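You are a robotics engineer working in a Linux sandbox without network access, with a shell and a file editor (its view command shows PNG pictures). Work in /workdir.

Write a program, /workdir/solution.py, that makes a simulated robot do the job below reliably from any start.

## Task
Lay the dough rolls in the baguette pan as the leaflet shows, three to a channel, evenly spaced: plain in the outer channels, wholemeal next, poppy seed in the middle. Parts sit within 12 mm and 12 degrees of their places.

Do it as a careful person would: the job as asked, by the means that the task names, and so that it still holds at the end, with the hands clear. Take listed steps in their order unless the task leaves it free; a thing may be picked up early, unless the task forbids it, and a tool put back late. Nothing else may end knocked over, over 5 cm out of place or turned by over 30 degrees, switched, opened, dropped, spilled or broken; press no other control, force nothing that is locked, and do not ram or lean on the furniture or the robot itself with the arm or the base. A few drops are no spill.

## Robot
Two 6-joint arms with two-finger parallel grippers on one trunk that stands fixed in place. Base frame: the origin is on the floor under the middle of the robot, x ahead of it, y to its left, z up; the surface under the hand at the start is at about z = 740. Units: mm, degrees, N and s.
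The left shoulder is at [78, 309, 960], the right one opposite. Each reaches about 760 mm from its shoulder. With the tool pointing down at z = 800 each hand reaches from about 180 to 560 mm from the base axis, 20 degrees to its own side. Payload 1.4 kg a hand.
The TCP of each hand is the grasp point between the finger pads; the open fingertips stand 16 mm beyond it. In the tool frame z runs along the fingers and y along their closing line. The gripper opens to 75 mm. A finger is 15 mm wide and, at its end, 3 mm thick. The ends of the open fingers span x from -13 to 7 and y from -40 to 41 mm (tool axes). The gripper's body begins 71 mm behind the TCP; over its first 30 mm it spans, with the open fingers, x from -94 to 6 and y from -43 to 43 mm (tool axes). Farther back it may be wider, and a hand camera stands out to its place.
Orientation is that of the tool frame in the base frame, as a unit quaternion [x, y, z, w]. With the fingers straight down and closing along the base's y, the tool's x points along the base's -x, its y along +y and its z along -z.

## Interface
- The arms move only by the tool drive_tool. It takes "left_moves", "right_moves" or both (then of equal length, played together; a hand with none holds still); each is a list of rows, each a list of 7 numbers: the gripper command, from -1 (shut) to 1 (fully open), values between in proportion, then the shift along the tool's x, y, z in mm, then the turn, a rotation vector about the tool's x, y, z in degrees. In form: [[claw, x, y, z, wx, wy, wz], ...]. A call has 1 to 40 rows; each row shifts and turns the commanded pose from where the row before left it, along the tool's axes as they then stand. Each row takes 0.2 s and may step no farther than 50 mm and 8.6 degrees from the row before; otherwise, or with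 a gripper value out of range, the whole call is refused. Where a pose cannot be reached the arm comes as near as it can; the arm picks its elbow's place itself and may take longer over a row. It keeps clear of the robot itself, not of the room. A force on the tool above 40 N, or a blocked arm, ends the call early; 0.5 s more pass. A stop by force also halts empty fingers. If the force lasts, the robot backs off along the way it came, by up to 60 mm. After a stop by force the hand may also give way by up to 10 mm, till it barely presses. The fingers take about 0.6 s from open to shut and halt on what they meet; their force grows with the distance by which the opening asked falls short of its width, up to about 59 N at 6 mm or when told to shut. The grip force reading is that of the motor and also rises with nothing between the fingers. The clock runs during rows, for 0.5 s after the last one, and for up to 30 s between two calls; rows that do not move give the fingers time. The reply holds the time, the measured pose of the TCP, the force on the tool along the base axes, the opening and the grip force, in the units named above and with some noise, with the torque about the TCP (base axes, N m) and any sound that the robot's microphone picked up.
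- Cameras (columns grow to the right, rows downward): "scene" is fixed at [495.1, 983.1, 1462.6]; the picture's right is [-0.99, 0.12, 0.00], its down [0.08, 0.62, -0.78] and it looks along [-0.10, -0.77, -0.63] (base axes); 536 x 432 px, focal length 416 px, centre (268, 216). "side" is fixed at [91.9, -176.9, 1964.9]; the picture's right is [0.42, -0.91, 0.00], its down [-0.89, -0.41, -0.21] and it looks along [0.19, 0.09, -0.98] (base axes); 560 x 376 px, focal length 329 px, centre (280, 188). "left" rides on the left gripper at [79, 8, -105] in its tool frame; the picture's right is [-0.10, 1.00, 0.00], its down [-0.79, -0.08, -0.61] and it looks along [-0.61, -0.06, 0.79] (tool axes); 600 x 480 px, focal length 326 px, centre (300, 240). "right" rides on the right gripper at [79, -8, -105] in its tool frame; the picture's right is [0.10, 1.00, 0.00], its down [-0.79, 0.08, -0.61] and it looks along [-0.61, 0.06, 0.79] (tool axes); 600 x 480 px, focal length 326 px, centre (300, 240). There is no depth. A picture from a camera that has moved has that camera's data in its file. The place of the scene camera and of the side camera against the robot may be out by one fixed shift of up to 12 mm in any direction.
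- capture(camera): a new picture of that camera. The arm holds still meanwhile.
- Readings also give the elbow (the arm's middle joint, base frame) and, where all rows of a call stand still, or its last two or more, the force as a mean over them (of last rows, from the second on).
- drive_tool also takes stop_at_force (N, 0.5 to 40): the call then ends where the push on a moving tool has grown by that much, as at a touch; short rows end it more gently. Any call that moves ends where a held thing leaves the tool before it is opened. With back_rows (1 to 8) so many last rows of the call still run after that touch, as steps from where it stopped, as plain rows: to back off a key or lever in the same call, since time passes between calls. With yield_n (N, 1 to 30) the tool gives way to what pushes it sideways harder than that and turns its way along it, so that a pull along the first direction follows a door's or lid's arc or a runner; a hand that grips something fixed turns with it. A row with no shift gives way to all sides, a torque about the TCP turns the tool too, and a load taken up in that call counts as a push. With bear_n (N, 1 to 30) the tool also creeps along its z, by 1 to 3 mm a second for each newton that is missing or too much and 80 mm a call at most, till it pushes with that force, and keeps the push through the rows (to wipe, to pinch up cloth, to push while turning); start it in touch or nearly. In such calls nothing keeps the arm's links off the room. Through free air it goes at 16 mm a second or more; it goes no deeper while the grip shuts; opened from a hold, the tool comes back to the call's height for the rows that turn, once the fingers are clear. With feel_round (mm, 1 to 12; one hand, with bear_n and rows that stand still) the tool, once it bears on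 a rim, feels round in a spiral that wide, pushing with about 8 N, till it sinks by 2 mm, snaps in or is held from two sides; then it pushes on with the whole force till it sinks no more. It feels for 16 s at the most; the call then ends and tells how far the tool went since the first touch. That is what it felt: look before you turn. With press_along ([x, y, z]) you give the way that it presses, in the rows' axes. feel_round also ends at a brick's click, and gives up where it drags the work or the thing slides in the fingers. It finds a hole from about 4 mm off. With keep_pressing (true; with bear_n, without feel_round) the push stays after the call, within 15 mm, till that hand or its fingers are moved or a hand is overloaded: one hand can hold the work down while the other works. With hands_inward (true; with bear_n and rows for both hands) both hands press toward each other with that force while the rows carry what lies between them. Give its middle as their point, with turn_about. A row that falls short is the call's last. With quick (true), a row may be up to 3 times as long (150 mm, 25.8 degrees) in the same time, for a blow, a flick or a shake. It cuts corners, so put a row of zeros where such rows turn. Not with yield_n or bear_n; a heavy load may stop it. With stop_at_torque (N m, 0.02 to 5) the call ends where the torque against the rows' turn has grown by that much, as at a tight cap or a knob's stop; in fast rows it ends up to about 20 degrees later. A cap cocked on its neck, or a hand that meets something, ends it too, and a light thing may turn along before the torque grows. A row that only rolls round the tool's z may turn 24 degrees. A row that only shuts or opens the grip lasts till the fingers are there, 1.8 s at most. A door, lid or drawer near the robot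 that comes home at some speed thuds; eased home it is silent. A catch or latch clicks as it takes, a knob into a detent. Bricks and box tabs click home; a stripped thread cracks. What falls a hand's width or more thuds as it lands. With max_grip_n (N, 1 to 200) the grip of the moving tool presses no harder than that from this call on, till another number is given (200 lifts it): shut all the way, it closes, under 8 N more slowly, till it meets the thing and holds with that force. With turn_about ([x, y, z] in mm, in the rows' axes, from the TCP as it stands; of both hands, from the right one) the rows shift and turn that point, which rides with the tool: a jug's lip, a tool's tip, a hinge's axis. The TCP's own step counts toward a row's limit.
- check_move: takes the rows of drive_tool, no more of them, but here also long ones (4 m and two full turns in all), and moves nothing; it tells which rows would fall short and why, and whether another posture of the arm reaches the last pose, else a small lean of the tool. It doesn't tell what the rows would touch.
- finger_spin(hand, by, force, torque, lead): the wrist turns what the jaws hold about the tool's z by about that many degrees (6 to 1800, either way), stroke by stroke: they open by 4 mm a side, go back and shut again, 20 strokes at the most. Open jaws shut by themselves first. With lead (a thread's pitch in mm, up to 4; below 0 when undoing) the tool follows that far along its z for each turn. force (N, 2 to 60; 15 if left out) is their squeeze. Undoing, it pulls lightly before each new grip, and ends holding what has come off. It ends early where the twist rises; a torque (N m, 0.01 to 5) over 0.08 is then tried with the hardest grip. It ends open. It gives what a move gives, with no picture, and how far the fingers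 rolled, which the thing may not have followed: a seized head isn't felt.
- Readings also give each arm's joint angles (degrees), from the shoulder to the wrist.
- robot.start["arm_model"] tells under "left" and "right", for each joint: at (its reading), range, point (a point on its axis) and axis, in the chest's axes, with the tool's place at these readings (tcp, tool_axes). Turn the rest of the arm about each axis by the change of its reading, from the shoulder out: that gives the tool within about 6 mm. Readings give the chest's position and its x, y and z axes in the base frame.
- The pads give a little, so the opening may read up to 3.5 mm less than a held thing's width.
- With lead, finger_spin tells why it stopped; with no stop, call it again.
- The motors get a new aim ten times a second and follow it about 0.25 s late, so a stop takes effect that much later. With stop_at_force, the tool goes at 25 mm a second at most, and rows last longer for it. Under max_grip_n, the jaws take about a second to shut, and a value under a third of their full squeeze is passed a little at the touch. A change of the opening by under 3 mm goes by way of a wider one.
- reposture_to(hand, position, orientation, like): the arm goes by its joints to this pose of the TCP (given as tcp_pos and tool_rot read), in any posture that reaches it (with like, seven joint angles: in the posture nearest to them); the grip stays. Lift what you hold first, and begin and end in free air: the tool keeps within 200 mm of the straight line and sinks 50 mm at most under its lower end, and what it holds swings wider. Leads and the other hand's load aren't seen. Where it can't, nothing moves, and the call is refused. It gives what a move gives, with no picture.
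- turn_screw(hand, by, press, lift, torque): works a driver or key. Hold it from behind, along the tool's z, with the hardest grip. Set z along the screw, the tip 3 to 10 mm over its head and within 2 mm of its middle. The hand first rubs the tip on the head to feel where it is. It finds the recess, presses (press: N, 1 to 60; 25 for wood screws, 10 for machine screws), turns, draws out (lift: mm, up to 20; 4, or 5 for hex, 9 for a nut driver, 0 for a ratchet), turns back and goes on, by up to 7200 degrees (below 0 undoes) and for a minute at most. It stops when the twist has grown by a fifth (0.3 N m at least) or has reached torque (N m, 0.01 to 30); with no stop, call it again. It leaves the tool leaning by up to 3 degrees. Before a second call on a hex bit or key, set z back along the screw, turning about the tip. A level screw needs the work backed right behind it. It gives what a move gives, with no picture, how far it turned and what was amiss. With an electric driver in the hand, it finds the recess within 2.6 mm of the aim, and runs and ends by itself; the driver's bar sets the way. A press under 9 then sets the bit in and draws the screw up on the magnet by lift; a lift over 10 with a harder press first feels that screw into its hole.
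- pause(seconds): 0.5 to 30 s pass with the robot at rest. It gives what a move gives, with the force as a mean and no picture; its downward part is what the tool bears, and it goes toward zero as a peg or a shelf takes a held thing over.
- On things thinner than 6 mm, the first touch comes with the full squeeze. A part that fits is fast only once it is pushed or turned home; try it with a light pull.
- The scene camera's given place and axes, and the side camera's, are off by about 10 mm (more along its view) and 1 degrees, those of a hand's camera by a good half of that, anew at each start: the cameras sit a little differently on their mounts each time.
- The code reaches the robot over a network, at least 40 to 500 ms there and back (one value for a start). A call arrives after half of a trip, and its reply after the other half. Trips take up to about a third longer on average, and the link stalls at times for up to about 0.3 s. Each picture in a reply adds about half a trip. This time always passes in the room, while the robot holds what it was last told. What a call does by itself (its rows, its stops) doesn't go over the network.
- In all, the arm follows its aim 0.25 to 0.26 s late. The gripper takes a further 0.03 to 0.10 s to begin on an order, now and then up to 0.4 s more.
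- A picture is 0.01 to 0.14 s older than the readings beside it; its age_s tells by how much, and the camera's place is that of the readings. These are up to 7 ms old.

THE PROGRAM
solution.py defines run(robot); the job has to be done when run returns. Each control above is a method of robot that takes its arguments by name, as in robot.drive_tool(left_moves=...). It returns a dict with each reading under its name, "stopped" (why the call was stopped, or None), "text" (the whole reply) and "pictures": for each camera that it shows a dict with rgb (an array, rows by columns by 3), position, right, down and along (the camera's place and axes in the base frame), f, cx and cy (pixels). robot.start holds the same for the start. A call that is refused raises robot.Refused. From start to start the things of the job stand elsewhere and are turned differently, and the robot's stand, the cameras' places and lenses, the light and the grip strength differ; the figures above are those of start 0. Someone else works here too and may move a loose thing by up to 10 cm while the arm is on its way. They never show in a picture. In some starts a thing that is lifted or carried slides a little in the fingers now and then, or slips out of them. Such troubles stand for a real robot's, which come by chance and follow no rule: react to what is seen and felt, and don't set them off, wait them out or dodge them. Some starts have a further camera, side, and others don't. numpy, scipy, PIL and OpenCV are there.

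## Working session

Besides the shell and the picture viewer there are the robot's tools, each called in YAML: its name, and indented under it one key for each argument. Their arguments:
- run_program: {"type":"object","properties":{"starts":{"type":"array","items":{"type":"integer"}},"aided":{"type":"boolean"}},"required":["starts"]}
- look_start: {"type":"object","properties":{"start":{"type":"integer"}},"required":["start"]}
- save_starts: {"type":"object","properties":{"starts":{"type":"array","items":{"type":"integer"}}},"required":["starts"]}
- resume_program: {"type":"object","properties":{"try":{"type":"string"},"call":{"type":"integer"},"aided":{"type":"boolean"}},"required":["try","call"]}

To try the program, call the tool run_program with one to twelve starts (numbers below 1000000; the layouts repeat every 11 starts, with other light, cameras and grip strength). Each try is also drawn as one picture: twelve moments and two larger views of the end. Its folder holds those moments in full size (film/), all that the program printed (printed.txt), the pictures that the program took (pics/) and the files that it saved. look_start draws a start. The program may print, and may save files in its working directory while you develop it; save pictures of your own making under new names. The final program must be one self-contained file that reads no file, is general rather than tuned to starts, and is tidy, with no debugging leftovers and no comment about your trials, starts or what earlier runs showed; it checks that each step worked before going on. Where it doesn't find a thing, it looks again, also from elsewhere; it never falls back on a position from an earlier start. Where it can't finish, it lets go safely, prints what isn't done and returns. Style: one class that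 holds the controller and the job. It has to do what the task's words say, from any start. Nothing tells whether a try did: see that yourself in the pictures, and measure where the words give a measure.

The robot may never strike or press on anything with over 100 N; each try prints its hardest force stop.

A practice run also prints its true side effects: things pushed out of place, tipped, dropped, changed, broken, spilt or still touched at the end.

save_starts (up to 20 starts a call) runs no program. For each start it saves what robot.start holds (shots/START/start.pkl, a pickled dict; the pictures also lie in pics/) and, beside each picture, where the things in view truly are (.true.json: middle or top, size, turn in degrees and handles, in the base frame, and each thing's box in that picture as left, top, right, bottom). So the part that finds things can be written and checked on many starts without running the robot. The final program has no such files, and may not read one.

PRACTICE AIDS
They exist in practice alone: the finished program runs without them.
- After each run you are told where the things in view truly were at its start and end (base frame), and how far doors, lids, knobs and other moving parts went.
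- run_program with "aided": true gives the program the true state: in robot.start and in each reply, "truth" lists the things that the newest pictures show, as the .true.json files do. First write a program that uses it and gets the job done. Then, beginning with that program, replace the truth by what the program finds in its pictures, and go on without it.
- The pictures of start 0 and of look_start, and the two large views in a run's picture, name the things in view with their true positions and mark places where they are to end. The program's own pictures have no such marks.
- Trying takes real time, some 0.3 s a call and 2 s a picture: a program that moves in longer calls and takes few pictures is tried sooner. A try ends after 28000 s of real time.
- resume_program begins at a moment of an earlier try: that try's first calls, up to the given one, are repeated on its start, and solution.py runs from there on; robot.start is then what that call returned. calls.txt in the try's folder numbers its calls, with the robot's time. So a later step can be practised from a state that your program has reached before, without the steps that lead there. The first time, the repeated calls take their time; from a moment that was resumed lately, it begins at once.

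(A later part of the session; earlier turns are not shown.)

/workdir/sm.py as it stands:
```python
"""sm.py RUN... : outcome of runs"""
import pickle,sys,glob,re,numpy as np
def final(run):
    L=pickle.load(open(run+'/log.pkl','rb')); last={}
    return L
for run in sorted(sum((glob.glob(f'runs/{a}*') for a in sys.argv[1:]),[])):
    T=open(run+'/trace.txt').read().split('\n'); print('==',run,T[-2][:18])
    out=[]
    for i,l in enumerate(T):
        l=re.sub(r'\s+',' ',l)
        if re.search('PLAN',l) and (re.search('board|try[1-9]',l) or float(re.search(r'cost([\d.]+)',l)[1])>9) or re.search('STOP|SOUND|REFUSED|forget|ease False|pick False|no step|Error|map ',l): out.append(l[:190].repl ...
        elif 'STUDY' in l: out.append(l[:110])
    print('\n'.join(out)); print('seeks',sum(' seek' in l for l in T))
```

```bash
cd /workdir; python3 sm.py 018
```

```text
== runs/018_start0 1288.2 c717 p221  
 45.2 c26 p12 map pan [377.1 -4.1] y0.5 true [380.0, -5.0, 757.0] rolls 14
 218.1 c114 p33 STUDY wh[721. 325. 755.] y72 p2 t0(0.42) |err[-6.4 6.3 0.4] y5 T31 (0s)
 STOP call 122 None right hand out of reach, approached as far as the arm can: row 2 (row 2: the arm would meet the robot's body; short by 7.0 mm and 1.0 degrees)
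 235.1 c122 p36 ease False miss[-3.4 1.6 26.4] [ 215.7 -438.3 801.1] lean-0 pitch0 F[-0.6 -0.8 2.1]
 237.2 c124 p37 pick False gap 54.4
 237.2 c124 p37 PLAN right wh[ 219. -440. 766.] y84 p0 t0(0.99) |err[-1. 0.2 0.4] y-0 T1 -> 4 try1 cost1.8 s-12 lean-4 pitch-0 depth7.0 gap55 (0s)
 278.1 c151 p44 ease False miss[-1.7 3.4 -5. ] [ 458.2 -428. 768.6] lean-5 pitch0 F[-5.1 1.6 1. ]
 280.3 c153 p45 pick False gap 54.5
 280.3 c153 p45 PLAN right wh[ 459. -431. 765.] y87 p0 t0(0.99) |err[-0.7 1.5 -0.7] y1 T1 -> 5 try1 cost3.2 s12 lean0 pitch-0 depth7.0 gap55 (0s)
 288.5 c159 p47 ease False miss[-2.6 2.8 -6.5] [ 457.4 -416.7 767. ] lean-1 pitch0 F[ 0.2 -0.1 1.5]
 290.7 c161 p48 pick False gap 54.5
 290.7 c161 p48 PLAN right wh[ 459. -432. 765.] y87 p0 t-0(0.99) |err[-0.8 1.4 -0.7] y1 T1 -> 5 try2 cost3.9 s0 lean-4 pitch-0 depth7.0 gap55 (0s)
 298.8 c167 p50 ease False miss[-0.1 5.3 -3.6] [ 459.7 -426.2 770. ] lean-4 pitch0 F[-4.7 1.9 0.5]
 301.0 c169 p51 pick False gap 54.5
 301.0 c169 p51 PLAN right wh[ 459. -432. 765.] y87 p0 t0(0.99) |err[-0.7 1.4 -0.7] y1 T1 -> 5 try3 cost3.7 s12 lean0 pitch-0 depth7.0 gap55 (0s)
 309.2 c175 p53 ease False miss[-2.8 3.2 -5.2] [ 457.2 -416.4 768.3] lean-1 pitch0 F[-4.8 1.8 1.6]
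 311.3 c177 p54 pick False gap 54.5
 349.9 c199 p59 STUDY po[660. 518. 765.] y115 p0 t0(0.46) |err[-4.4 3.6 -0.2] y0 T1 (0s)
 354.8 c201 p60 STUDY po[660. 518. 765.] y115 p0 t0(0.85) |err[-4.3 3.6 -0.3] y0 T1 (0s)
 359.2 c203 p61 STUDY po[660. 518. 765.] y115 p0 t0(0.87) |err[-4.4 3.6 -0.3] y0 T1 (0s)
 363.4 c205 p62 STUDY po[660. 518. 765.] y115 p-0 t0(0.89) |err[-4.4 3.6 -0.3] y0 T1 (0s)
 366.7 c207 p63 PLAN left po[660. 518. 765.] y115 p-0 t0(0.91) |err[-4.4 3.6 -0.3] y0 T1 -> board try0 cost14.5 s0 lean28 pitch0 depth3.9 gap55 (0s)
 379.9 c215 p65 ease False miss[ 2.3 -3.3 5.3] [661.2 514.1 783.6] lean28 pitch0 F[8. 0.3 0.8]
 382.2 c217 p66 pick False gap 55.6
 382.2 c217 p66 PLAN left po[659. 518. 765.] y115 p-0 t0(0.90) |err[-4.5 3.6 -0.2] y0 T1 -> board try1 cost15.0 s-12 lean-28 pitch-0 depth4.1 gap55 (0s)
 398.7 c225 p68 ease False miss[ 1.6 -2.4 6.6] [665.6 504.2 784.9] lean-28 pitch0 F[6.9 2.5 0.3]
 401.1 c227 p69 pick False gap 55.6
 401.1 c227 p69 PLAN left po[659. 518. 765.] y115 p-0 t0(0.91) |err[-4.7 3.7 -0.1] y0 T1 -> board try2 cost14.5 s-0 lean-28 pitch-0 depth4.2 gap55 (0s)
 412.6 c235 p71 ease False miss[ 1.8 -1. 4.6] [660.6 516.5 782.9] lean-28 pitch-0 F[-9.2 -5.3 2.2]
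 415.0 c237 p72 pick False gap 55.6
 415.0 c237 p72 PLAN left po[659. 518. 765.] y115 p-0 t0(0.92) |err[-5.7 3.8 -0.1] y0 T1 -> board try3 cost14.6 s0 lean28 pitch0 depth4.2 gap55 (0s)
 453.2 c259 p77 STUDY po[449. 422. 765.] y180 p0 t0(0.92) |err[-6. 2.3 0.1] y-0 T1 (0s)
 457.3 c261 p78 PLAN left po[449. 422. 766.] y180 p-0 t0(0.95) |err[-5.6 1.9 0.7] y-0 T1 -> 6 try4 cost1.9 s-1 lean-0 pitch8 depth7.0 gap55 (0s)
 505.5 c289 p85 ease False miss[-3. 1.8 -5.4] [ 397.4 -431.6 768.6] lean-1 pitch0 F[-3.6 1.8 0.5]
 507.7 c291 p86 pick False gap 54.5
 507.7 c291 p86 PLAN right po[ 400. -433. 765.] y85 p0 t0(1.00) |err[-0.7 1.6 -0.3] y1 T1 -> 7 try1 cost1.5 s12 lean0 pitch-0 depth7.0 gap55 (0s)
 516.0 c297 p88 ease False miss[-3. 1.8 -5.1] [ 398.4 -419.6 768.8] lean-1 pitch0 F[-3.8 1.3 0.8]
 518.2 c299 p89 pick False gap 54.5
 518.2 c299 p89 PLAN right po[ 400. -433. 765.] y85 p0 t0(1.00) |err[-0.7 1.6 -0.3] y1 T1 -> 7 try2 cost1.6 s-12 lean-4 pitch-0 depth7.0 gap55 (0s)
 549.7 c320 p94 STUDY wh[ 652. -404. 765.] y129 p0 t0(0.46) |err[-1.5 3.1 -0.5] y0 T1 (0s)
 STOP call 333 stopped in row 7 (left hand): the held thing left the tool;  
 581.6 c335 p98 forget po[-0. -0. 8.] y176 p-8 t-180(0.72) |err[-381.3 -189.3 -751.2] y87 T8
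 595.0 c343 p102 STUDY po[314. 422. 764.] y87 p1 t0(0.34) |err[-8.4 3.5 -3. ] y1 T75 (0s)
 599.1 c345 p103 STUDY po[313. 423. 763.] y87 p1 t108(0.36) |err[-8.7 3.6 -3.5] y1 T75 (0s)
 604.5 c347 p104 PLAN left po[313. 422. 764.] y86 p0 t80(0.99) |err[-8.5 3. -2.3] y0 T75 -> board try0 cost17.1 s-0 lean28 pitch0 depth3.1 gap55 (0s)
 639.6 c369 p109 PLAN left po[401. 431. 765.] y32 p-1 t-0(0.99) |err[-5.9 -0.3 -0.1] y2 T1 -> 8 try1 cost2.9 s-12 lean0 pitch-1 depth7.0 gap55 (0s)
 673.8 c390 p114 STUDY wh[729. 324. 752.] y68 p-0 t80(0.60) |err[ 2.4 5. -2.5] y1 T31 (0s)
 680.8 c392 p115 STUDY wh[728. 325. 753.] y67 p0 t84(0.84) |err[ 1.2 5.5 -1.9] y0 T31 (0s)
 688.0 c394 p116 STUDY wh[728. 325. 753.] y67 p0 t96(0.44) |err[ 0.8 5.6 -1.7] y0 T31 (0s)
 690.8 c396 p117 PLAN left wh[727. 325. 753.] y67 p0 t96(0.44) |err[-0.1 5.7 -1.3] y0 T31 -> board try0 cost44.8 s-48 lean-32 pitch-6 depth4.6 gap52 (0s)
 702.0 c400 p119 forget wh[723. 324. 754.] y68 p3 t96(0.55) |err[-3.7 5. -0.8] y1 T31
 706.0 c402 p120 pick False gap 53.1
 712.7 c404 p121 STUDY wh[718. 316. 756.] y68 p-1 t-0(0.34) |err[-9.2 -3. 1.8] y1 T31 (0s)
 716.5 c406 p122 STUDY wh[715. 324. 759.] y70 p0 t0(0.40) |err[-12.1 5.5 4. ] y3 T31 (0s)
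 719.8 c408 p123 STUDY wh[714. 325. 760.] y70 p-1 t0(0.69) |err[-12.8 5.5 5.7] y3 T31 (0s)
 722.4 c410 p124 forget wh[714. 325. 761.] y70 p-1 t0(0.69) |err[-12.8 5.8 6.1] y3 T31
 726.7 c412 p125 STUDY wh[716. 327. 757.] y69 p1 t-0(0.53) |err[-10.9 7.5 2. ] y2 T31 (0s)
 731.9 c414 p126 forget wh[716. 326. 756.] y69 p1 t0(0.53) |err[-11. 7.3 1.8] y2 T31
 736.1 c416 p127 STUDY wh[716. 323. 755.] y69 p1 t0(0.34) |err[-10.9 4.5 0.7] y2 T31 (0s)
 740.3 c418 p128 STUDY wh[717. 324. 755.] y69 p1 t-136(0.55) |err[-10.1 5. 0.2] y2 T31 (0s)
 745.2 c420 p129 forget wh[718. 323. 755.] y70 p1 t-136(0.55) |err[-9.4 4.5 0.6] y3 T31
 756.5 c424 p131 STUDY wh[713. 325. 756.] y70 p-0 t0(0.55) |err[-14.3 6.1 1.4] y3 T31 (0s)
 761.0 c426 p132 STUDY wh[714. 327. 756.] y68 p4 t0(0.87) |err[-13.4 8.2 1. ] y1 T31 (0s)
 764.5 c428 p133 STUDY wh[714. 327. 755.] y68 p4 t-0(0.82) |err[-13.3 8. 0.8] y1 T31 (0s)
 767.4 c430 p134 STUDY wh[713. 327. 755.] y68 p4 t0(0.87) |err[-13.5 7.9 0.9] y1 T31 (0s)
 770.2 c432 p135 forget wh[713. 327. 756.] y68 p4 t-0(0.87) |err[-13.5 8.1 1. ] y1 T31
 770.2 c432 p135 PLAN right wh[ 459. -432. 765.] y86 p0 t4(1.00) |err[-1.2 1.2 -0.6] y0 T1 -> 10 try4 cost1.4 s0 lean-4 pitch-0 depth7.0 gap55 (0s)
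 801.8 c449 p139 ease False miss[-0.8 -6. -3. ] [ 299.1 -200.9 767.7] lean-1 pitch-1 F[-3.2 -2.5 6.6]
 819.0 c460 p141 PLAN right wh[ 445. -438. 765.] y87 p0 t0(0.99) |err[-0.7 2.5 -0.1] y1 T3 -> 10 try5 cost2.2 s-1 lean0 pitch8 depth7.0 gap55 (0s)
 830.0 c468 p143 ease False miss[ 2.5 -5.1 -3.7] [ 447.5 -443.8 770.2] lean0 pitch6 F[ 3.2 -1.8 -1.4]
 832.1 c470 p144 pick False gap 55.0
 832.1 c470 p144 PLAN right wh[ 445. -438. 765.] y87 p1 t0(0.98) |err[-0.9 2.3 -0.4] y1 T3 -> 10 try6 cost2.6 s12 lean0 pitch1 depth7.0 gap55 (0s)
 844.5 c476 p146 ease False miss[-0.8 -2.2 -5.7] [ 444.9 -428.2 768.3] lean1 pitch1 F[0.1 0.8 1.5]
 846.7 c478 p147 pick False gap 55.0
 846.7 c478 p147 PLAN right wh[ 445. -438. 765.] y87 p0 t-0(0.99) |err[-1. 2.1 -0.3] y1 T3 -> 10 try7 cost2.6 s-24 lean4 pitch-0 depth7.0 gap55 (0s)
 876.1 c494 p151 ease False miss[-1.3 -6.6 -3.7] [ 297.8 -227.1 767.8] lean3 pitch-1 F[-4.3 -3.2 5.6]
 887.6 c500 p152 ease False miss[-0.2 -3.4 -5. ] [ 439.2 -466.9 773.9] lean-1 pitch-3 F[-1.2 0. 4. ]
 902.4 c510 p154 PLAN right wh[ 443. -440. 765.] y87 p0 t0(0.99) |err[-1.3 2.3 -0.2] y1 T1 -> 10 try8 cost1.2 s0 lean0 pitch-0 depth7.0 gap55 (0s)
 STOP call 522 stopped in row 1 (right hand): the held thing left the tool;  
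 920.0 c522 p157 forget wh[-7. 0. 9.] y0 p-3 t-180(0.72) |err[-387.7 5.1 -750.2] y-89 T9
 921.5 c524 p158 STUDY wh[ 448. -442. 764.] y86 p1 t0(0.67) |err[-1.4 1.5 -0.9] y0 T1 (0s)
 926.1 c526 p159 STUDY wh[ 652. -405. 765.] y129 p-0 t-0(0.60) |err[-2. 1.9 -0.5] y0 T1 (0s)
 930.4 c528 p160 STUDY wh[ 448. -443. 765.] y86 p0 t0(0.77) |err[-1.4 1. -0.4] y0 T1 (0s)
 934.8 c530 p161 STUDY wh[ 652. -405. 765.] y129 p-0 t-0(0.58) |err[-2. 2. -0.6] y0 T1 (0s)
 968.4 c551 p167 PLAN right wh[ 443. -438. 765.] y86 p0 t0(0.93) |err[-2.3 1.2 -0.2] y0 T1 -> 10 try1 cost1.9 s1 lean0 pitch8 depth7.0 gap55 (0s)
1006.7 c572 p172 STUDY wh[ 652. -405. 765.] y129 p-0 t-0(0.63) |err[-2.1 1.8 -0.5] y0 T1 (0s)
1010.7 c574 p173 forget wh[ 652. -405. 765.] y129 p-0 t-0(0.63) |err[-2.1 1.8 -0.5] y0 T1
1010.7 c574 p173 STUDY pl[ 652. -406. 764.] y129 p0 t-0(0.34) |err[-2. 1.3 -0.9] y0 T1 (0s)
1017.2 c576 p174 forget pl[ 652. -406. 765.] y129 p-0 t-0(0.34) |err[-1.9 1.5 -0.8] y0 T1
1017.2 c576 p174 STUDY wh[ 653. -406. 763.] y129 p0 t0(0.46) |err[-1.2 1. -2.2] y0 T1 (0s)
1021.4 c578 p175 forget wh[ 653. -406. 765.] y129 p-0 t-0(0.46) |err[-1.2 0.9 0.1] y0 T1
1129.4 c641 p190 no step (0s); rolls 13 todo [9, 11]
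1133.6 c643 p191 no step (0s); rolls 13 todo [2, 9, 11]
1138.3 c645 p192 no step (0s); rolls 13 todo [9, 11]
1142.6 c647 p193 no step (0s); rolls 13 todo [2, 9, 11]
1147.8 c649 p194 STUDY wh[ 652. -408. 765.] y129 p-1 t0(0.57) |err[-1.7 -0.8 -0.1] y0 T1 (0s)
1155.2 c651 p195 STUDY wh[ 652. -407. 765.] y129 p0 t0(0.74) |err[-1.5 -0.2 -0.7] y-0 T1 (0s)
1159.6 c653 p196 STUDY wh[ 653. -407. 765.] y129 p0 t-0(0.74) |err[-1.3 -0.1 -0.2] y-0 T1 (0s)
1163.3 c655 p197 STUDY wh[ 653. -407. 765.] y129 p0 t0(0.84) |err[-1.3 -0.3 -0.4] y-0 T1 (0s)
1166.8 c657 p198 forget wh[ 653. -407. 765.] y129 p0 t-0(0.84) |err[-1. -0.1 -0.3] y-0 T1
1166.8 c657 p198 no step (0s); rolls 13 todo [2, 9, 11]
1172.1 c659 p199 no step (0s); rolls 13 todo [9, 11]
1175.5 c661 p200 STUDY wh[ 654. -406. 764.] y129 p-0 t0(0.57) |err[-0.4 1.3 -1.3] y0 T1 (0s)
1179.6 c663 p201 forget wh[ 654. -406. 764.] y129 p-1 t-0(0.57) |err[-0.2 1. -1.1] y0 T1
1179.6 c663 p201 no step (0s); rolls 13 todo [2, 9, 11]
1184.1 c665 p202 STUDY wh[ 653. -405. 766.] y129 p0 t0(0.59) |err[-1.5 1.5 0.2] y-0 T1 (0s)
1188.3 c667 p203 forget wh[ 652. -406. 766.] y129 p0 t-0(0.59) |err[-1.8 1.4 0.8] y-0 T1
1188.3 c667 p203 no step (0s); rolls 13 todo [9, 11]
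1192.3 c669 p204 no step (0s); rolls 13 todo [9, 11]
1196.2 c671 p205 no step (0s); rolls 13 todo [9, 11]
1199.7 c673 p206 STUDY wh[ 653. -404. 765.] y129 p1 t0(0.58) |err[-0.5 2.7 -0.4] y0 T1 (0s)
1204.2 c675 p207 STUDY wh[ 654. -405. 766.] y129 p0 t0(0.79) |err[-0.4 2.4 0.4] y0 T1 (0s)
1243.0 c698 p213 no step (0s); rolls 14 todo [9]
1247.8 c700 p214 no step (0s); rolls 14 todo [9]
1257.7 c703 p215 STUDY wh[721. 326. 755.] y71 p1 t-0(0.23) |err[-5.6 7.1 0.2] y4 T31 (0s)
1264.3 c705 p216 STUDY wh[721. 326. 755.] y69 p3 t32(0.47) |err[-6.1 7. 0.8] y2 T31 (0s)
1269.1 c707 p217 PLAN left wh[721. 325. 755.] y69 p3 t36(0.99) |err[-5.8 6.3 0.6] y2 T31 -> board try0 cost27.6 s10 lean32 pitch4 depth4.1 gap52 (0s)
1279.7 c713 p219 ease False miss[2.2 0.7 6.3] [726.3 336.6 773.2] lean33 pitch4 F[-9.9 0.9 1. ]
1282.0 c715 p220 pick False gap 52.8
1282.0 c715 p220 PLAN left wh[725. 327. 752.] y62 p1 t36(1.00) |err[-1. 7.5 -1.6] y0 T3 -> board try1 cost27.7 s-49 lean-28 pitch-13 depth4.1 gap52 (0s)
seeks 21
== runs/018_start5 1037.8 c686 p221 S
 40.5 c26 p12 map pan [380.6 -3.5] y0.5 true [380.0, -5.0, 757.0] rolls 15
 40.5 c26 p12 STUDY wh[742. 430. 759.] y103 p1 t-0(0.34) |err[ -0.3 -10.3 4. ] y6 T31 (0s)
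 59.5 c29 p13 forget wh[740. 431. 759.] y102 p1 t-0(0.34) |err[-2.2 -9. 4.3] y5 T31
 62.6 c31 p14 STUDY wh[739. 447. 756.] y99 p-0 t0(0.34) |err[-3.4 6.5 1.2] y2 T31 (0s)
 STOP call 65 stopped in row 7 (right hand): the held thing left the tool;  
 120.7 c65 p22 forget pl[ 1. 0. 11.] y0 p0 t-180(0.99) |err[-220.5 -425. -754. ] y85 T1
 122.1 c67 p23 pick False gap 74.7
 162.7 c93 p30 ease False miss[10.6 4. 5.6] [405.8 433.7 779.3] lean3 pitch-16 F[ 0.5 -0.4 1.2]
 164.8 c95 p31 pick False gap 55.2
 214.3 c124 p38 ease False miss[7.8 7. 3. ] [342.5 444.8 777. ] lean-1 pitch-0 F[0.5 1.1 0.9]
 216.5 c126 p39 pick False gap 55.2
 216.5 c126 p39 PLAN left wh[336. 439. 765.] y92 p0 t0(1.00) |err[-3.4 2.7 -0.1] y0 T3 -> 3 try1 cost1.2 s-0 lean0 pitch0 depth7.0 gap55 (0s)
 223.6 c132 p41 ease False miss[7.9 7. 3.7] [343.6 445.3 778. ] lean-1 pitch-0 F[-1.1 0.3 2.5]
 225.8 c134 p42 pick False gap 55.2
 225.8 c134 p42 PLAN left wh[336. 438. 765.] y92 p0 t0(1.00) |err[-4.2 2.2 -0. ] y1 T1 -> 3 try2 cost2.2 s12 lean0 pitch0 depth7.0 gap55 (0s)
 232.7 c140 p44 ease False miss[9.5 5.3 5.4] [344.8 455.9 779.8] lean-1 pitch-0 F[0.9 0.1 1.6]
 234.9 c142 p45 pick False gap 55.2
 234.9 c142 p45 PLAN left wh[337. 439. 765.] y91 p0 t0(1.00) |err[-3.3 3.2 -0.4] y0 T1 -> 3 try3 cost1.6 s12 lean0 pitch0 depth7.0 gap55 (0s)
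 241.9 c148 p47 ease False miss[8.5 4.9 3.1] [345. 455.8 777. ] lean-1 pitch-1 F[-0.2 0.1 2.4]
 244.1 c150 p48 pick False gap 55.2
 244.1 c150 p48 PLAN left wh[337. 439. 765.] y89 p0 t0(1.00) |err[-3. 3.2 -0.1] y0 T3 -> 3 try4 cost2.0 s-1 lean0 pitch-8 depth7.0 gap55 (0s)
 251.3 c156 p50 ease False miss[8.7 4.4 3.1] [345.6 442.3 777.2] lean-1 pitch-8 F[ 1.3 -1.1 2.6]
 253.5 c158 p51 pick False gap 55.2
 253.5 c158 p51 STUDY wh[739. 447. 755.] y98 p2 t-100(0.39) |err[-3. 7.1 0. ] y1 T31 (0s)
 256.9 c160 p52 forget wh[739. 447. 755.] y98 p2 t-100(0.39) |err[-3.2 7.1 0.5] y1 T31
 267.2 c166 p54 ease False miss[10.5 6.6 12.7] [494.8 414.5 786.5] lean-1 pitch-0 F[0.2 0.1 1.9]
 269.4 c168 p55 pick False gap 54.8
 269.4 c168 p55 PLAN left wh[484. 408. 765.] y91 p-0 t0(1.00) |err[-3.6 4. -0.5] y0 T3 -> 3 try1 cost1.3 s12 lean0 pitch-0 depth7.0 gap55 (0s)
 276.5 c174 p57 ease False miss[11.1 4.9 12.2] [495.1 425. 786. ] lean-1 pitch-1 F[1.4 1.2 1.3]
 278.7 c176 p58 pick False gap 54.8
 278.7 c176 p58 PLAN left wh[484. 408. 765.] y91 p-0 t0(1.00) |err[-3.7 4.1 -0.6] y0 T3 -> 3 try2 cost1.7 s-1 lean-0 pitch8 depth7.0 gap55 (0s)
 290.1 c182 p60 ease False miss[10.1 2.6 5.7] [494.3 409.5 779.3] lean1 pitch8 F[1.6 0.4 2.1]
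 292.3 c184 p61 pick False gap 54.8
 292.3 c184 p61 STUDY po[645. 511. 765.] y89 p-0 t0(0.81) |err[-5.6 3.6 -0.4] y1 T1 (0s)
 295.0 c186 p62 PLAN left wh[484. 408. 765.] y91 p-0 t0(1.00) |err[-1.8 4.1 -0.6] y0 T1 -> 3 try3 cost1.8 s12 lean0 pitch-0 depth7.0 gap55 (0s)
 306.4 c192 p64 ease False miss[10.8 4.9 8.1] [492.3 424.9 781.4] lean-1 pitch-1 F[0.7 0.4 1.7]
 308.8 c194 p65 pick False gap 54.7
 308.8 c194 p65 PLAN left wh[483. 408. 764.] y90 p-1 t0(1.00) |err[-4. 4.3 -1.5] y-0 T3 -> 3 try4 cost1.7 s-0 lean4 pitch-1 depth7.0 gap55 (0s)
 316.1 c200 p67 ease False miss[11.7 7. 13.8] [495.4 414.8 786.8] lean2 pitch-2 F[2.7 1.1 0.4]
 318.3 c202 p68 pick False gap 54.7
 318.3 c202 p68 PLAN left wh[483. 408. 764.] y90 p-1 t0(1.00) |err[-3.8 3.9 -1.3] y-0 T3 -> 3 try5 cost2.0 s-0 lean0 pitch-1 depth7.0 gap55 (0s)
 325.5 c208 p70 ease False miss[10.5 4.1 6.4] [493.6 412. 779.5] lean-1 pitch-1 F[0.7 0.4 1.8]
 327.7 c210 p71 pick False gap 54.7
 327.7 c210 p71 PLAN left wh[337. 439. 766.] y89 p0 t-0(1.00) |err[-3.8 3.3 0.3] y0 T1 -> 3 try5 cost1.9 s-12 lean0 pitch0 depth7.0 gap55 (0s)
 335.3 c216 p73 ease False miss[8.4 4.8 3.9] [345.4 432.1 778.5] lean-1 pitch-1 F[ 0.8 -0.1 1. ]
 337.5 c218 p74 pick False gap 54.7
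 337.5 c218 p74 PLAN left wh[480. 408. 765.] y90 p-0 t0(1.00) |err[-3.5 3.4 -0.4] y1 T1 -> 3 try6 cost2.0 s13 lean0 pitch8 depth7.0 gap55 (0s)
 345.9 c224 p76 ease False miss[11.9 10. 14.4] [492.4 431.5 788.1] lean-2 pitch7 F[2.6 1.4 0.5]
 348.1 c226 p77 pick False gap 54.7
 348.1 c226 p77 PLAN left wh[337. 439. 766.] y89 p-0 t0(1.00) |err[-4.9 2.1 0.2] y1 T1 -> 3 try6 cost2.2 s12 lean0 pitch-0 depth7.0 gap55 (0s)
 355.7 c232 p79 ease False miss[8.4 6.3 4.7] [345.6 457.4 779.2] lean-1 pitch-1 F[0.5 0.5 2. ]
 357.9 c234 p80 pick False gap 54.7
 357.9 c234 p80 PLAN left wh[480. 408. 765.] y90 p-0 t0(1.00) |err[-3.6 3.3 -0.6] y1 T1 -> 3 try7 cost1.8 s-11 lean0 pitch8 depth7.0 gap55 (0s)
 365.2 c240 p82 ease False miss[11.6 9.1 13.8] [491.7 406.6 787.4] lean-1 pitch7 F[-0.9 0.8 1.8]
 367.6 c242 p83 pick False gap 54.7
 367.6 c242 p83 PLAN left wh[337. 439. 765.] y89 p-0 t0(1.00) |err[-5. 2.3 0.2] y1 T1 -> 3 try7 cost2.1 s-11 lean4 pitch8 depth7.0 gap55 (0s)
 375.2 c248 p85 ease False miss[8.6 7.4 5.4] [346.1 435.9 779.7] lean3 pitch7 F[0.1 1. 1.4]
 377.4 c250 p86 pick False gap 54.7
 377.4 c250 p86 PLAN left wh[480. 408. 765.] y90 p-0 t0(1.00) |err[-4.8 3.3 -0.6] y1 T3 -> 3 try8 cost1.6 s12 lean4 pitch-0 depth7.0 gap55 (0s)
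 384.8 c256 p88 ease False miss[11.5 4.7 10.5] [492.5 425. 784.2] lean3 pitch-1 F[ 1.1 -0.2 1.7]
 387.2 c258 p89 pick False gap 54.7
 387.2 c258 p89 PLAN left wh[337. 440. 766.] y88 p0 t-4(1.00) |err[-4.4 3.2 0.3] y0 T3 -> 3 try8 cost2.4 s-12 lean-4 pitch0 depth7.0 gap55 (0s)
 395.0 c264 p91 ease False miss[6.2 6.9 2.8] [341.9 434.8 777.5] lean-4 pitch0 F[-0.2 0.6 1.4]
 397.2 c266 p92 pick False gap 54.7
 397.2 c266 p92 STUDY wh[ 638. -409. 765.] y118 p-0 t0(0.79) |err[ 2. 5.7 -0.6] y1 T1 (0s)
 403.9 c269 p93 forget wh[ 638. -409. 765.] y118 p-0 t0(0.79) |err[ 2.2 5.6 -0.7] y1 T1
 403.9 c269 p93 STUDY wh[ 193. -441. 765.] y108 p0 t-12(0.61) |err[ 1.3 -0. -0.8] y1 T1 (0s)
 409.5 c271 p94 STUDY wh[ 193. -441. 765.] y108 p-0 t-12(0.65) |err[ 1.4 0.1 -0.6] y1 T1 (0s)
 413.0 c273 p95 STUDY wh[ 193. -441. 765.] y108 p0 t-12(0.65) |err[ 1.5 0.1 -0.7] y1 T1 (0s)
 419.4 c275 p96 STUDY wh[ 194. -441. 765.] y108 p0 t-12(0.62) |err[ 1.5 0.1 -0.6] y1 T1 (0s)
 421.5 c277 p97 PLAN right wh[ 193. -441. 765.] y108 p0 t-12(0.62) |err[ 1.5 0.1 -0.6] y1 T1 -> board try0 cost28.1 s-2 lean-8 pitch16 depth7.0 gap54 (1s)
 450.6 c298 p102 STUDY wh[ 300. -437. 765.] y88 p0 t0(0.64) |err[2.9 2.1 0.1] y0 T1 (0s)
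 454.8 c300 p103 STUDY wh[ 300. -437. 765.] y88 p0 t0(0.79) |err[2.9 2. 0.1] y0 T1 (0s)
 456.8 c302 p104 STUDY wh[ 300. -437. 765.] y88 p0 t0(0.79) |err[3. 2. 0.1] y0 T1 (0s)
 459.9 c304 p105 STUDY wh[ 300. -437. 765.] y88 p0 t0(0.82) |err[3.2 1.9 0. ] y0 T1 (0s)
 462.9 c306 p106 PLAN right wh[ 300. -437. 765.] y88 p0 t0(0.70) |err[ 3.3 1.9 -0.1] y0 T1 -> board try1 cost22.0 s0 lean-8 pitch-0 depth7.0 gap55 (0s)
 489.0 c324 p111 STUDY wh[ 303. -432. 765.] y89 p0 t0(0.70) |err[ 2.7 1.6 -0. ] y1 T1 (0s)
 493.0 c326 p112 STUDY wh[ 303. -433. 765.] y89 p0 t0(0.79) |err[ 2.8 1.4 -0.1] y1 T1 (0s)
 495.6 c328 p113 STUDY wh[ 303. -433. 765.] y89 p0 t-168(0.54) |err[ 2.9 1.4 -0.2] y1 T1 (0s)
 497.9 c330 p114 STUDY wh[ 303. -433. 765.] y89 p0 t-168(0.69) |err[ 3. 1.4 -0.1] y1 T1 (0s)
 501.1 c332 p115 PLAN right wh[ 303. -432. 765.] y89 p0 t-168(0.73) |err[ 2.9 1.5 -0.1] y1 T1 -> board try2 cost44.5 s0 lean8 pitch-0 depth7.0 gap55 (0s)
 528.5 c351 p120 STUDY wh[ 303. -433. 765.] y89 p0 t0(0.41) |err[ 3.5 2.4 -0. ] y1 T1 (0s)
 532.4 c353 p121 STUDY wh[ 303. -433. 765.] y88 p0 t0(0.48) |err[ 3.5 2.4 -0.1] y0 T1 (0s)
 534.8 c355 p122 STUDY wh[ 303. -433. 765.] y88 p1 t-0(0.54) |err[ 3.5 2.4 -0.1] y0 T1 (0s)
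 538.2 c357 p123 STUDY wh[ 304. -433. 765.] y88 p0 t-172(0.74) |err[ 3.6 2.5 -0.2] y0 T1 (0s)
 540.3 c359 p124 PLAN right wh[ 304. -433. 765.] y88 p0 t-172(0.78) |err[ 3.6 2.5 -0.1] y0 T1 -> board try3 cost47.5 s0 lean12 pitch-0 depth7.0 gap55 (0s)
 567.4 c378 p129 STUDY wh[ 301. -432. 765.] y89 p0 t0(0.34) |err[ 2.7 1.8 -0.1] y1 T1 (0s)
 571.0 c380 p130 STUDY wh[ 301. -432. 765.] y89 p0 t-172(0.62) |err[ 2.8 1.6 -0.2] y1 T1 (0s)
 573.1 c382 p131 STUDY wh[ 301. -432. 765.] y89 p0 t-168(0.81) |err[ 2.9 1.7 -0.1] y1 T1 (0s)
 575.5 c384 p132 STUDY wh[ 301. -432. 765.] y89 p0 t-168(0.81) |err[ 2.9 1.8 -0.1] y1 T1 (0s)
 578.2 c386 p133 PLAN right wh[ 301. -432. 765.] y89 p0 t-168(0.87) |err[ 2.9 1.9 -0.1] y1 T1 -> board try4 cost49.7 s-12 lean12 pitch-0 depth7.0 gap55 (0s)
 606.3 c405 p138 STUDY wh[ 297. -432. 765.] y88 p0 t-128(0.61) |err[3.5 3.3 0.1] y0 T1 (0s)
 609.1 c407 p139 STUDY wh[ 296. -432. 765.] y88 p-0 t-172(0.61) |err[ 3.3 2.9 -0.3] y0 T1 (0s)
 611.7 c409 p140 STUDY wh[ 296. -432. 765.] y88 p0 t-176(0.76) |err[ 3.3 2.7 -0.2] y0 T1 (0s)
 613.6 c411 p141 STUDY wh[ 296. -432. 765.] y88 p0 t-172(0.78) |err[ 3.4 2.6 -0.2] y0 T1 (0s)
 616.2 c413 p142 PLAN right wh[ 296. -432. 765.] y88 p0 t-172(0.78) |err[ 3.4 2.6 -0.1] y0 T1 -> board try5 cost48.8 s12 lean12 pitch-0 depth7.0 gap55 (0s)
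 645.6 c434 p147 STUDY wh[ 296. -427. 765.] y88 p0 t-140(0.43) |err[ 3.6 3.6 -0. ] y1 T3 (0s)
 649.8 c436 p148 STUDY wh[ 295. -428. 765.] y87 p-0 t-172(0.73) |err[ 3.4 3.3 -0.2] y0 T3 (0s)
 652.3 c438 p149 STUDY wh[ 295. -428. 765.] y88 p0 t-168(0.78) |err[ 3.5 3.3 -0.2] y1 T3 (0s)
 655.2 c440 p150 STUDY wh[ 296. -428. 765.] y88 p0 t-168(0.81) |err[ 3.5 3.2 -0.2] y1 T3 (0s)
 657.6 c442 p151 PLAN right wh[ 296. -428. 765.] y88 p0 t-168(0.81) |err[ 3.6 3.2 -0.2] y1 T3 -> board try6 cost48.3 s12 lean16 pitch-0 depth7.0 gap55 (0s)
 687.9 c463 p156 STUDY wh[ 295. -428. 766.] y89 p0 t-128(0.56) |err[4.7 3.3 0.3] y1 T1 (0s)
 691.7 c465 p157 STUDY wh[ 294. -428. 765.] y88 p0 t-176(0.69) |err[ 4.4 3.1 -0.3] y0 T1 (0s)
 694.6 c467 p158 STUDY wh[ 294. -428. 765.] y88 p0 t-176(0.83) |err[ 4.4 2.8 -0.4] y0 T1 (0s)
 697.8 c469 p159 STUDY wh[ 294. -428. 765.] y88 p-0 t-176(0.84) |err[ 4.4 2.7 -0.4] y0 T1 (0s)
 699.9 c471 p160 PLAN right wh[ 294. -428. 765.] y89 p0 t-176(0.84) |err[ 4.4 2.6 -0.4] y1 T1 -> board try7 cost50.7 s0 lean12 pitch-0 depth7.0 gap55 (0s)
 726.3 c490 p165 STUDY wh[ 282. -428. 765.] y88 p-0 t-132(0.50) |err[ 4.8 2.4 -0.1] y0 T3 (0s)
 730.5 c492 p166 STUDY wh[ 282. -427. 765.] y88 p0 t-172(0.70) |err[ 4.7 2.5 -0.3] y0 T3 (0s)
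 733.3 c494 p167 STUDY wh[ 282. -428. 765.] y88 p0 t-172(0.80) |err[ 4.7 2.3 -0.4] y0 T3 (0s)
 735.3 c496 p168 STUDY wh[ 282. -428. 765.] y88 p0 t-168(0.80) |err[ 4.7 2.2 -0.4] y0 T3 (0s)
 737.8 c498 p169 PLAN right wh[ 282. -428. 765.] y88 p0 t-168(0.80) |err[ 4.8 2.2 -0.3] y0 T3 -> board try8 cost49.3 s-1 lean0 pitch8 depth7.0 gap55 (0s)
 763.2 c516 p174 PLAN right wh[ 455. -427. 765.] y89 p0 t-172(1.00) |err[ 4.6 4.1 -0.1] y0 T1 -> board try0 cost56.8 s12 lean-24 pitch0 depth5.4 gap55 (3s)
 802.4 c538 p179 STUDY wh[ 466. -435. 765.] y-91 p-1 t-112(0.83) |err[ 7.5 4.3 -1.9] y0 T66 (0s)
 808.6 c540 p180 STUDY wh[ 465. -434. 766.] y-90 p-0 t-124(0.52) |err[ 6.7 4.6 -0.9] y1 T66 (0s)
 811.8 c542 p181 STUDY wh[ 465. -434. 766.] y-90 p-0 t68(0.83) |err[ 6.7 4.6 -1. ] y1 T66 (0s)
 814.9 c544 p182 PLAN right wh[ 465. -434. 766.] y-90 p-0 t68(1.00) |err[ 6.7 4.6 -0.9] y1 T66 -> board try1 cost19.4 s-12 lean-32 pitch0 depth4.4 gap55 (2s)
 853.5 c568 p188 PLAN right wh[ 451. -433. 765.] y89 p-0 t0(0.99) |err[ 4.3 3.8 -0.5] y1 T1 -> 4 try2 cost1.6 s12 lean-0 pitch0 depth7.0 gap55 (0s)
 879.6 c587 p193 STUDY po[645. 512. 765.] y89 p0 t0(0.92) |err[-6.4 5.3 -0.2] y1 T1 (0s)
 887.2 c590 p194 STUDY po[645. 512. 765.] y89 p0 t-0(0.92) |err[-6.4 5.3 -0.2] y1 T1 (0s)
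 STOP call 597 None left hand out of reach, approached as far as the arm can: row 2 (row 2: the arm can't take that pose from this posture; short by 11.0 mm and 1.0 degrees)
 897.4 c597 p197 ease False miss[ 4.4 5. 39.2] [647.1 504.3 812.8] lean18 pitch8 F[-3. -0.6 2.2]
 899.4 c599 p198 pick False gap 46.5
 899.4 c599 p198 PLAN left po[645. 513. 764.] y89 p0 t0(0.95) |err[-5.6 5.5 -0.9] y1 T1 -> 6 try1 cost9.4 s-13 lean16 pitch8 depth6.0 gap47 (0s)
 925.0 c615 p202 ease False miss[-4.5 3.1 -2.8] [374.9 211.3 771.8] lean17 pitch7 F[1.5 1.8 3.2]
 937.5 c621 p203 ease False miss[-4.3 -4.7 -6.1] [563.6 424.4 772.8] lean11 pitch8 F[-6.4 -0.9 2.6]
 944.6 c626 p204 ease False miss[-5.7 -5.7 -6.5] [562.3 422.7 772.2] lean10 pitch9 F[-6.9 -1.1 2.4]
 951.8 c631 p205 ease False miss[-5.8 -6.1 -5.9] [562.3 422.2 772.8] lean10 pitch9 F[-6.3 -1.5 3.3]
 959.1 c636 p206 ease False miss[-2.8 -4.7 -5.4] [565.3 423.6 773.4] lean11 pitch9 F[-5.8 -1.3 1.6]
 964.3 c640 p207 PLAN left po[533. 434. 765.] y94 p-0 t0(0.94) |err[-4.1 5.3 -0.2] y1 T1 -> 6 try2 cost1.6 s-0 lean0 pitch-0 depth7.0 gap55 (0s)
 997.1 c661 p212 STUDY pl[534. 194. 759.] y-89 p-1 t-0(0.97) |err[-2.7 4.4 -0.3] y1 T12 (0s)
 999.7 c663 p213 STUDY wh[480. 409. 765.] y90 p-0 t4(1.00) |err[-0.7 5.3 -0.7] y-1 T1 (0s)
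 STOP call 676 stopped in row 7 (right hand): the held thing left the tool;  
1025.4 c678 p217 forget po[ 6. 0. 10.] y1 p2 t-180(0.72) |err[-375. -188. -749.2] y-89 T8
1026.8 c680 p218 STUDY po[ 408. -434. 765.] y85 p0 t0(0.63) |err[ 4.4 3. -0.2] y1 T1 (0s)
1031.4 c682 p219 STUDY po[ 408. -434. 765.] y85 p0 t0(0.89) |err[ 4.4 2.8 -0.4] y1 T1 (0s)
1034.4 c684 p220 STUDY po[ 408. -434. 765.] y85 p0 t0(0.88) |err[ 4.4 2.9 -0.3] y1 T1 (0s)
1037.8 c686 p221 STUDY po[ 408. -434. 765.] y85 p0 t0(0.88) |err[ 4.4 2.9 -0.3] y1 T1 (0s)
seeks 1
```

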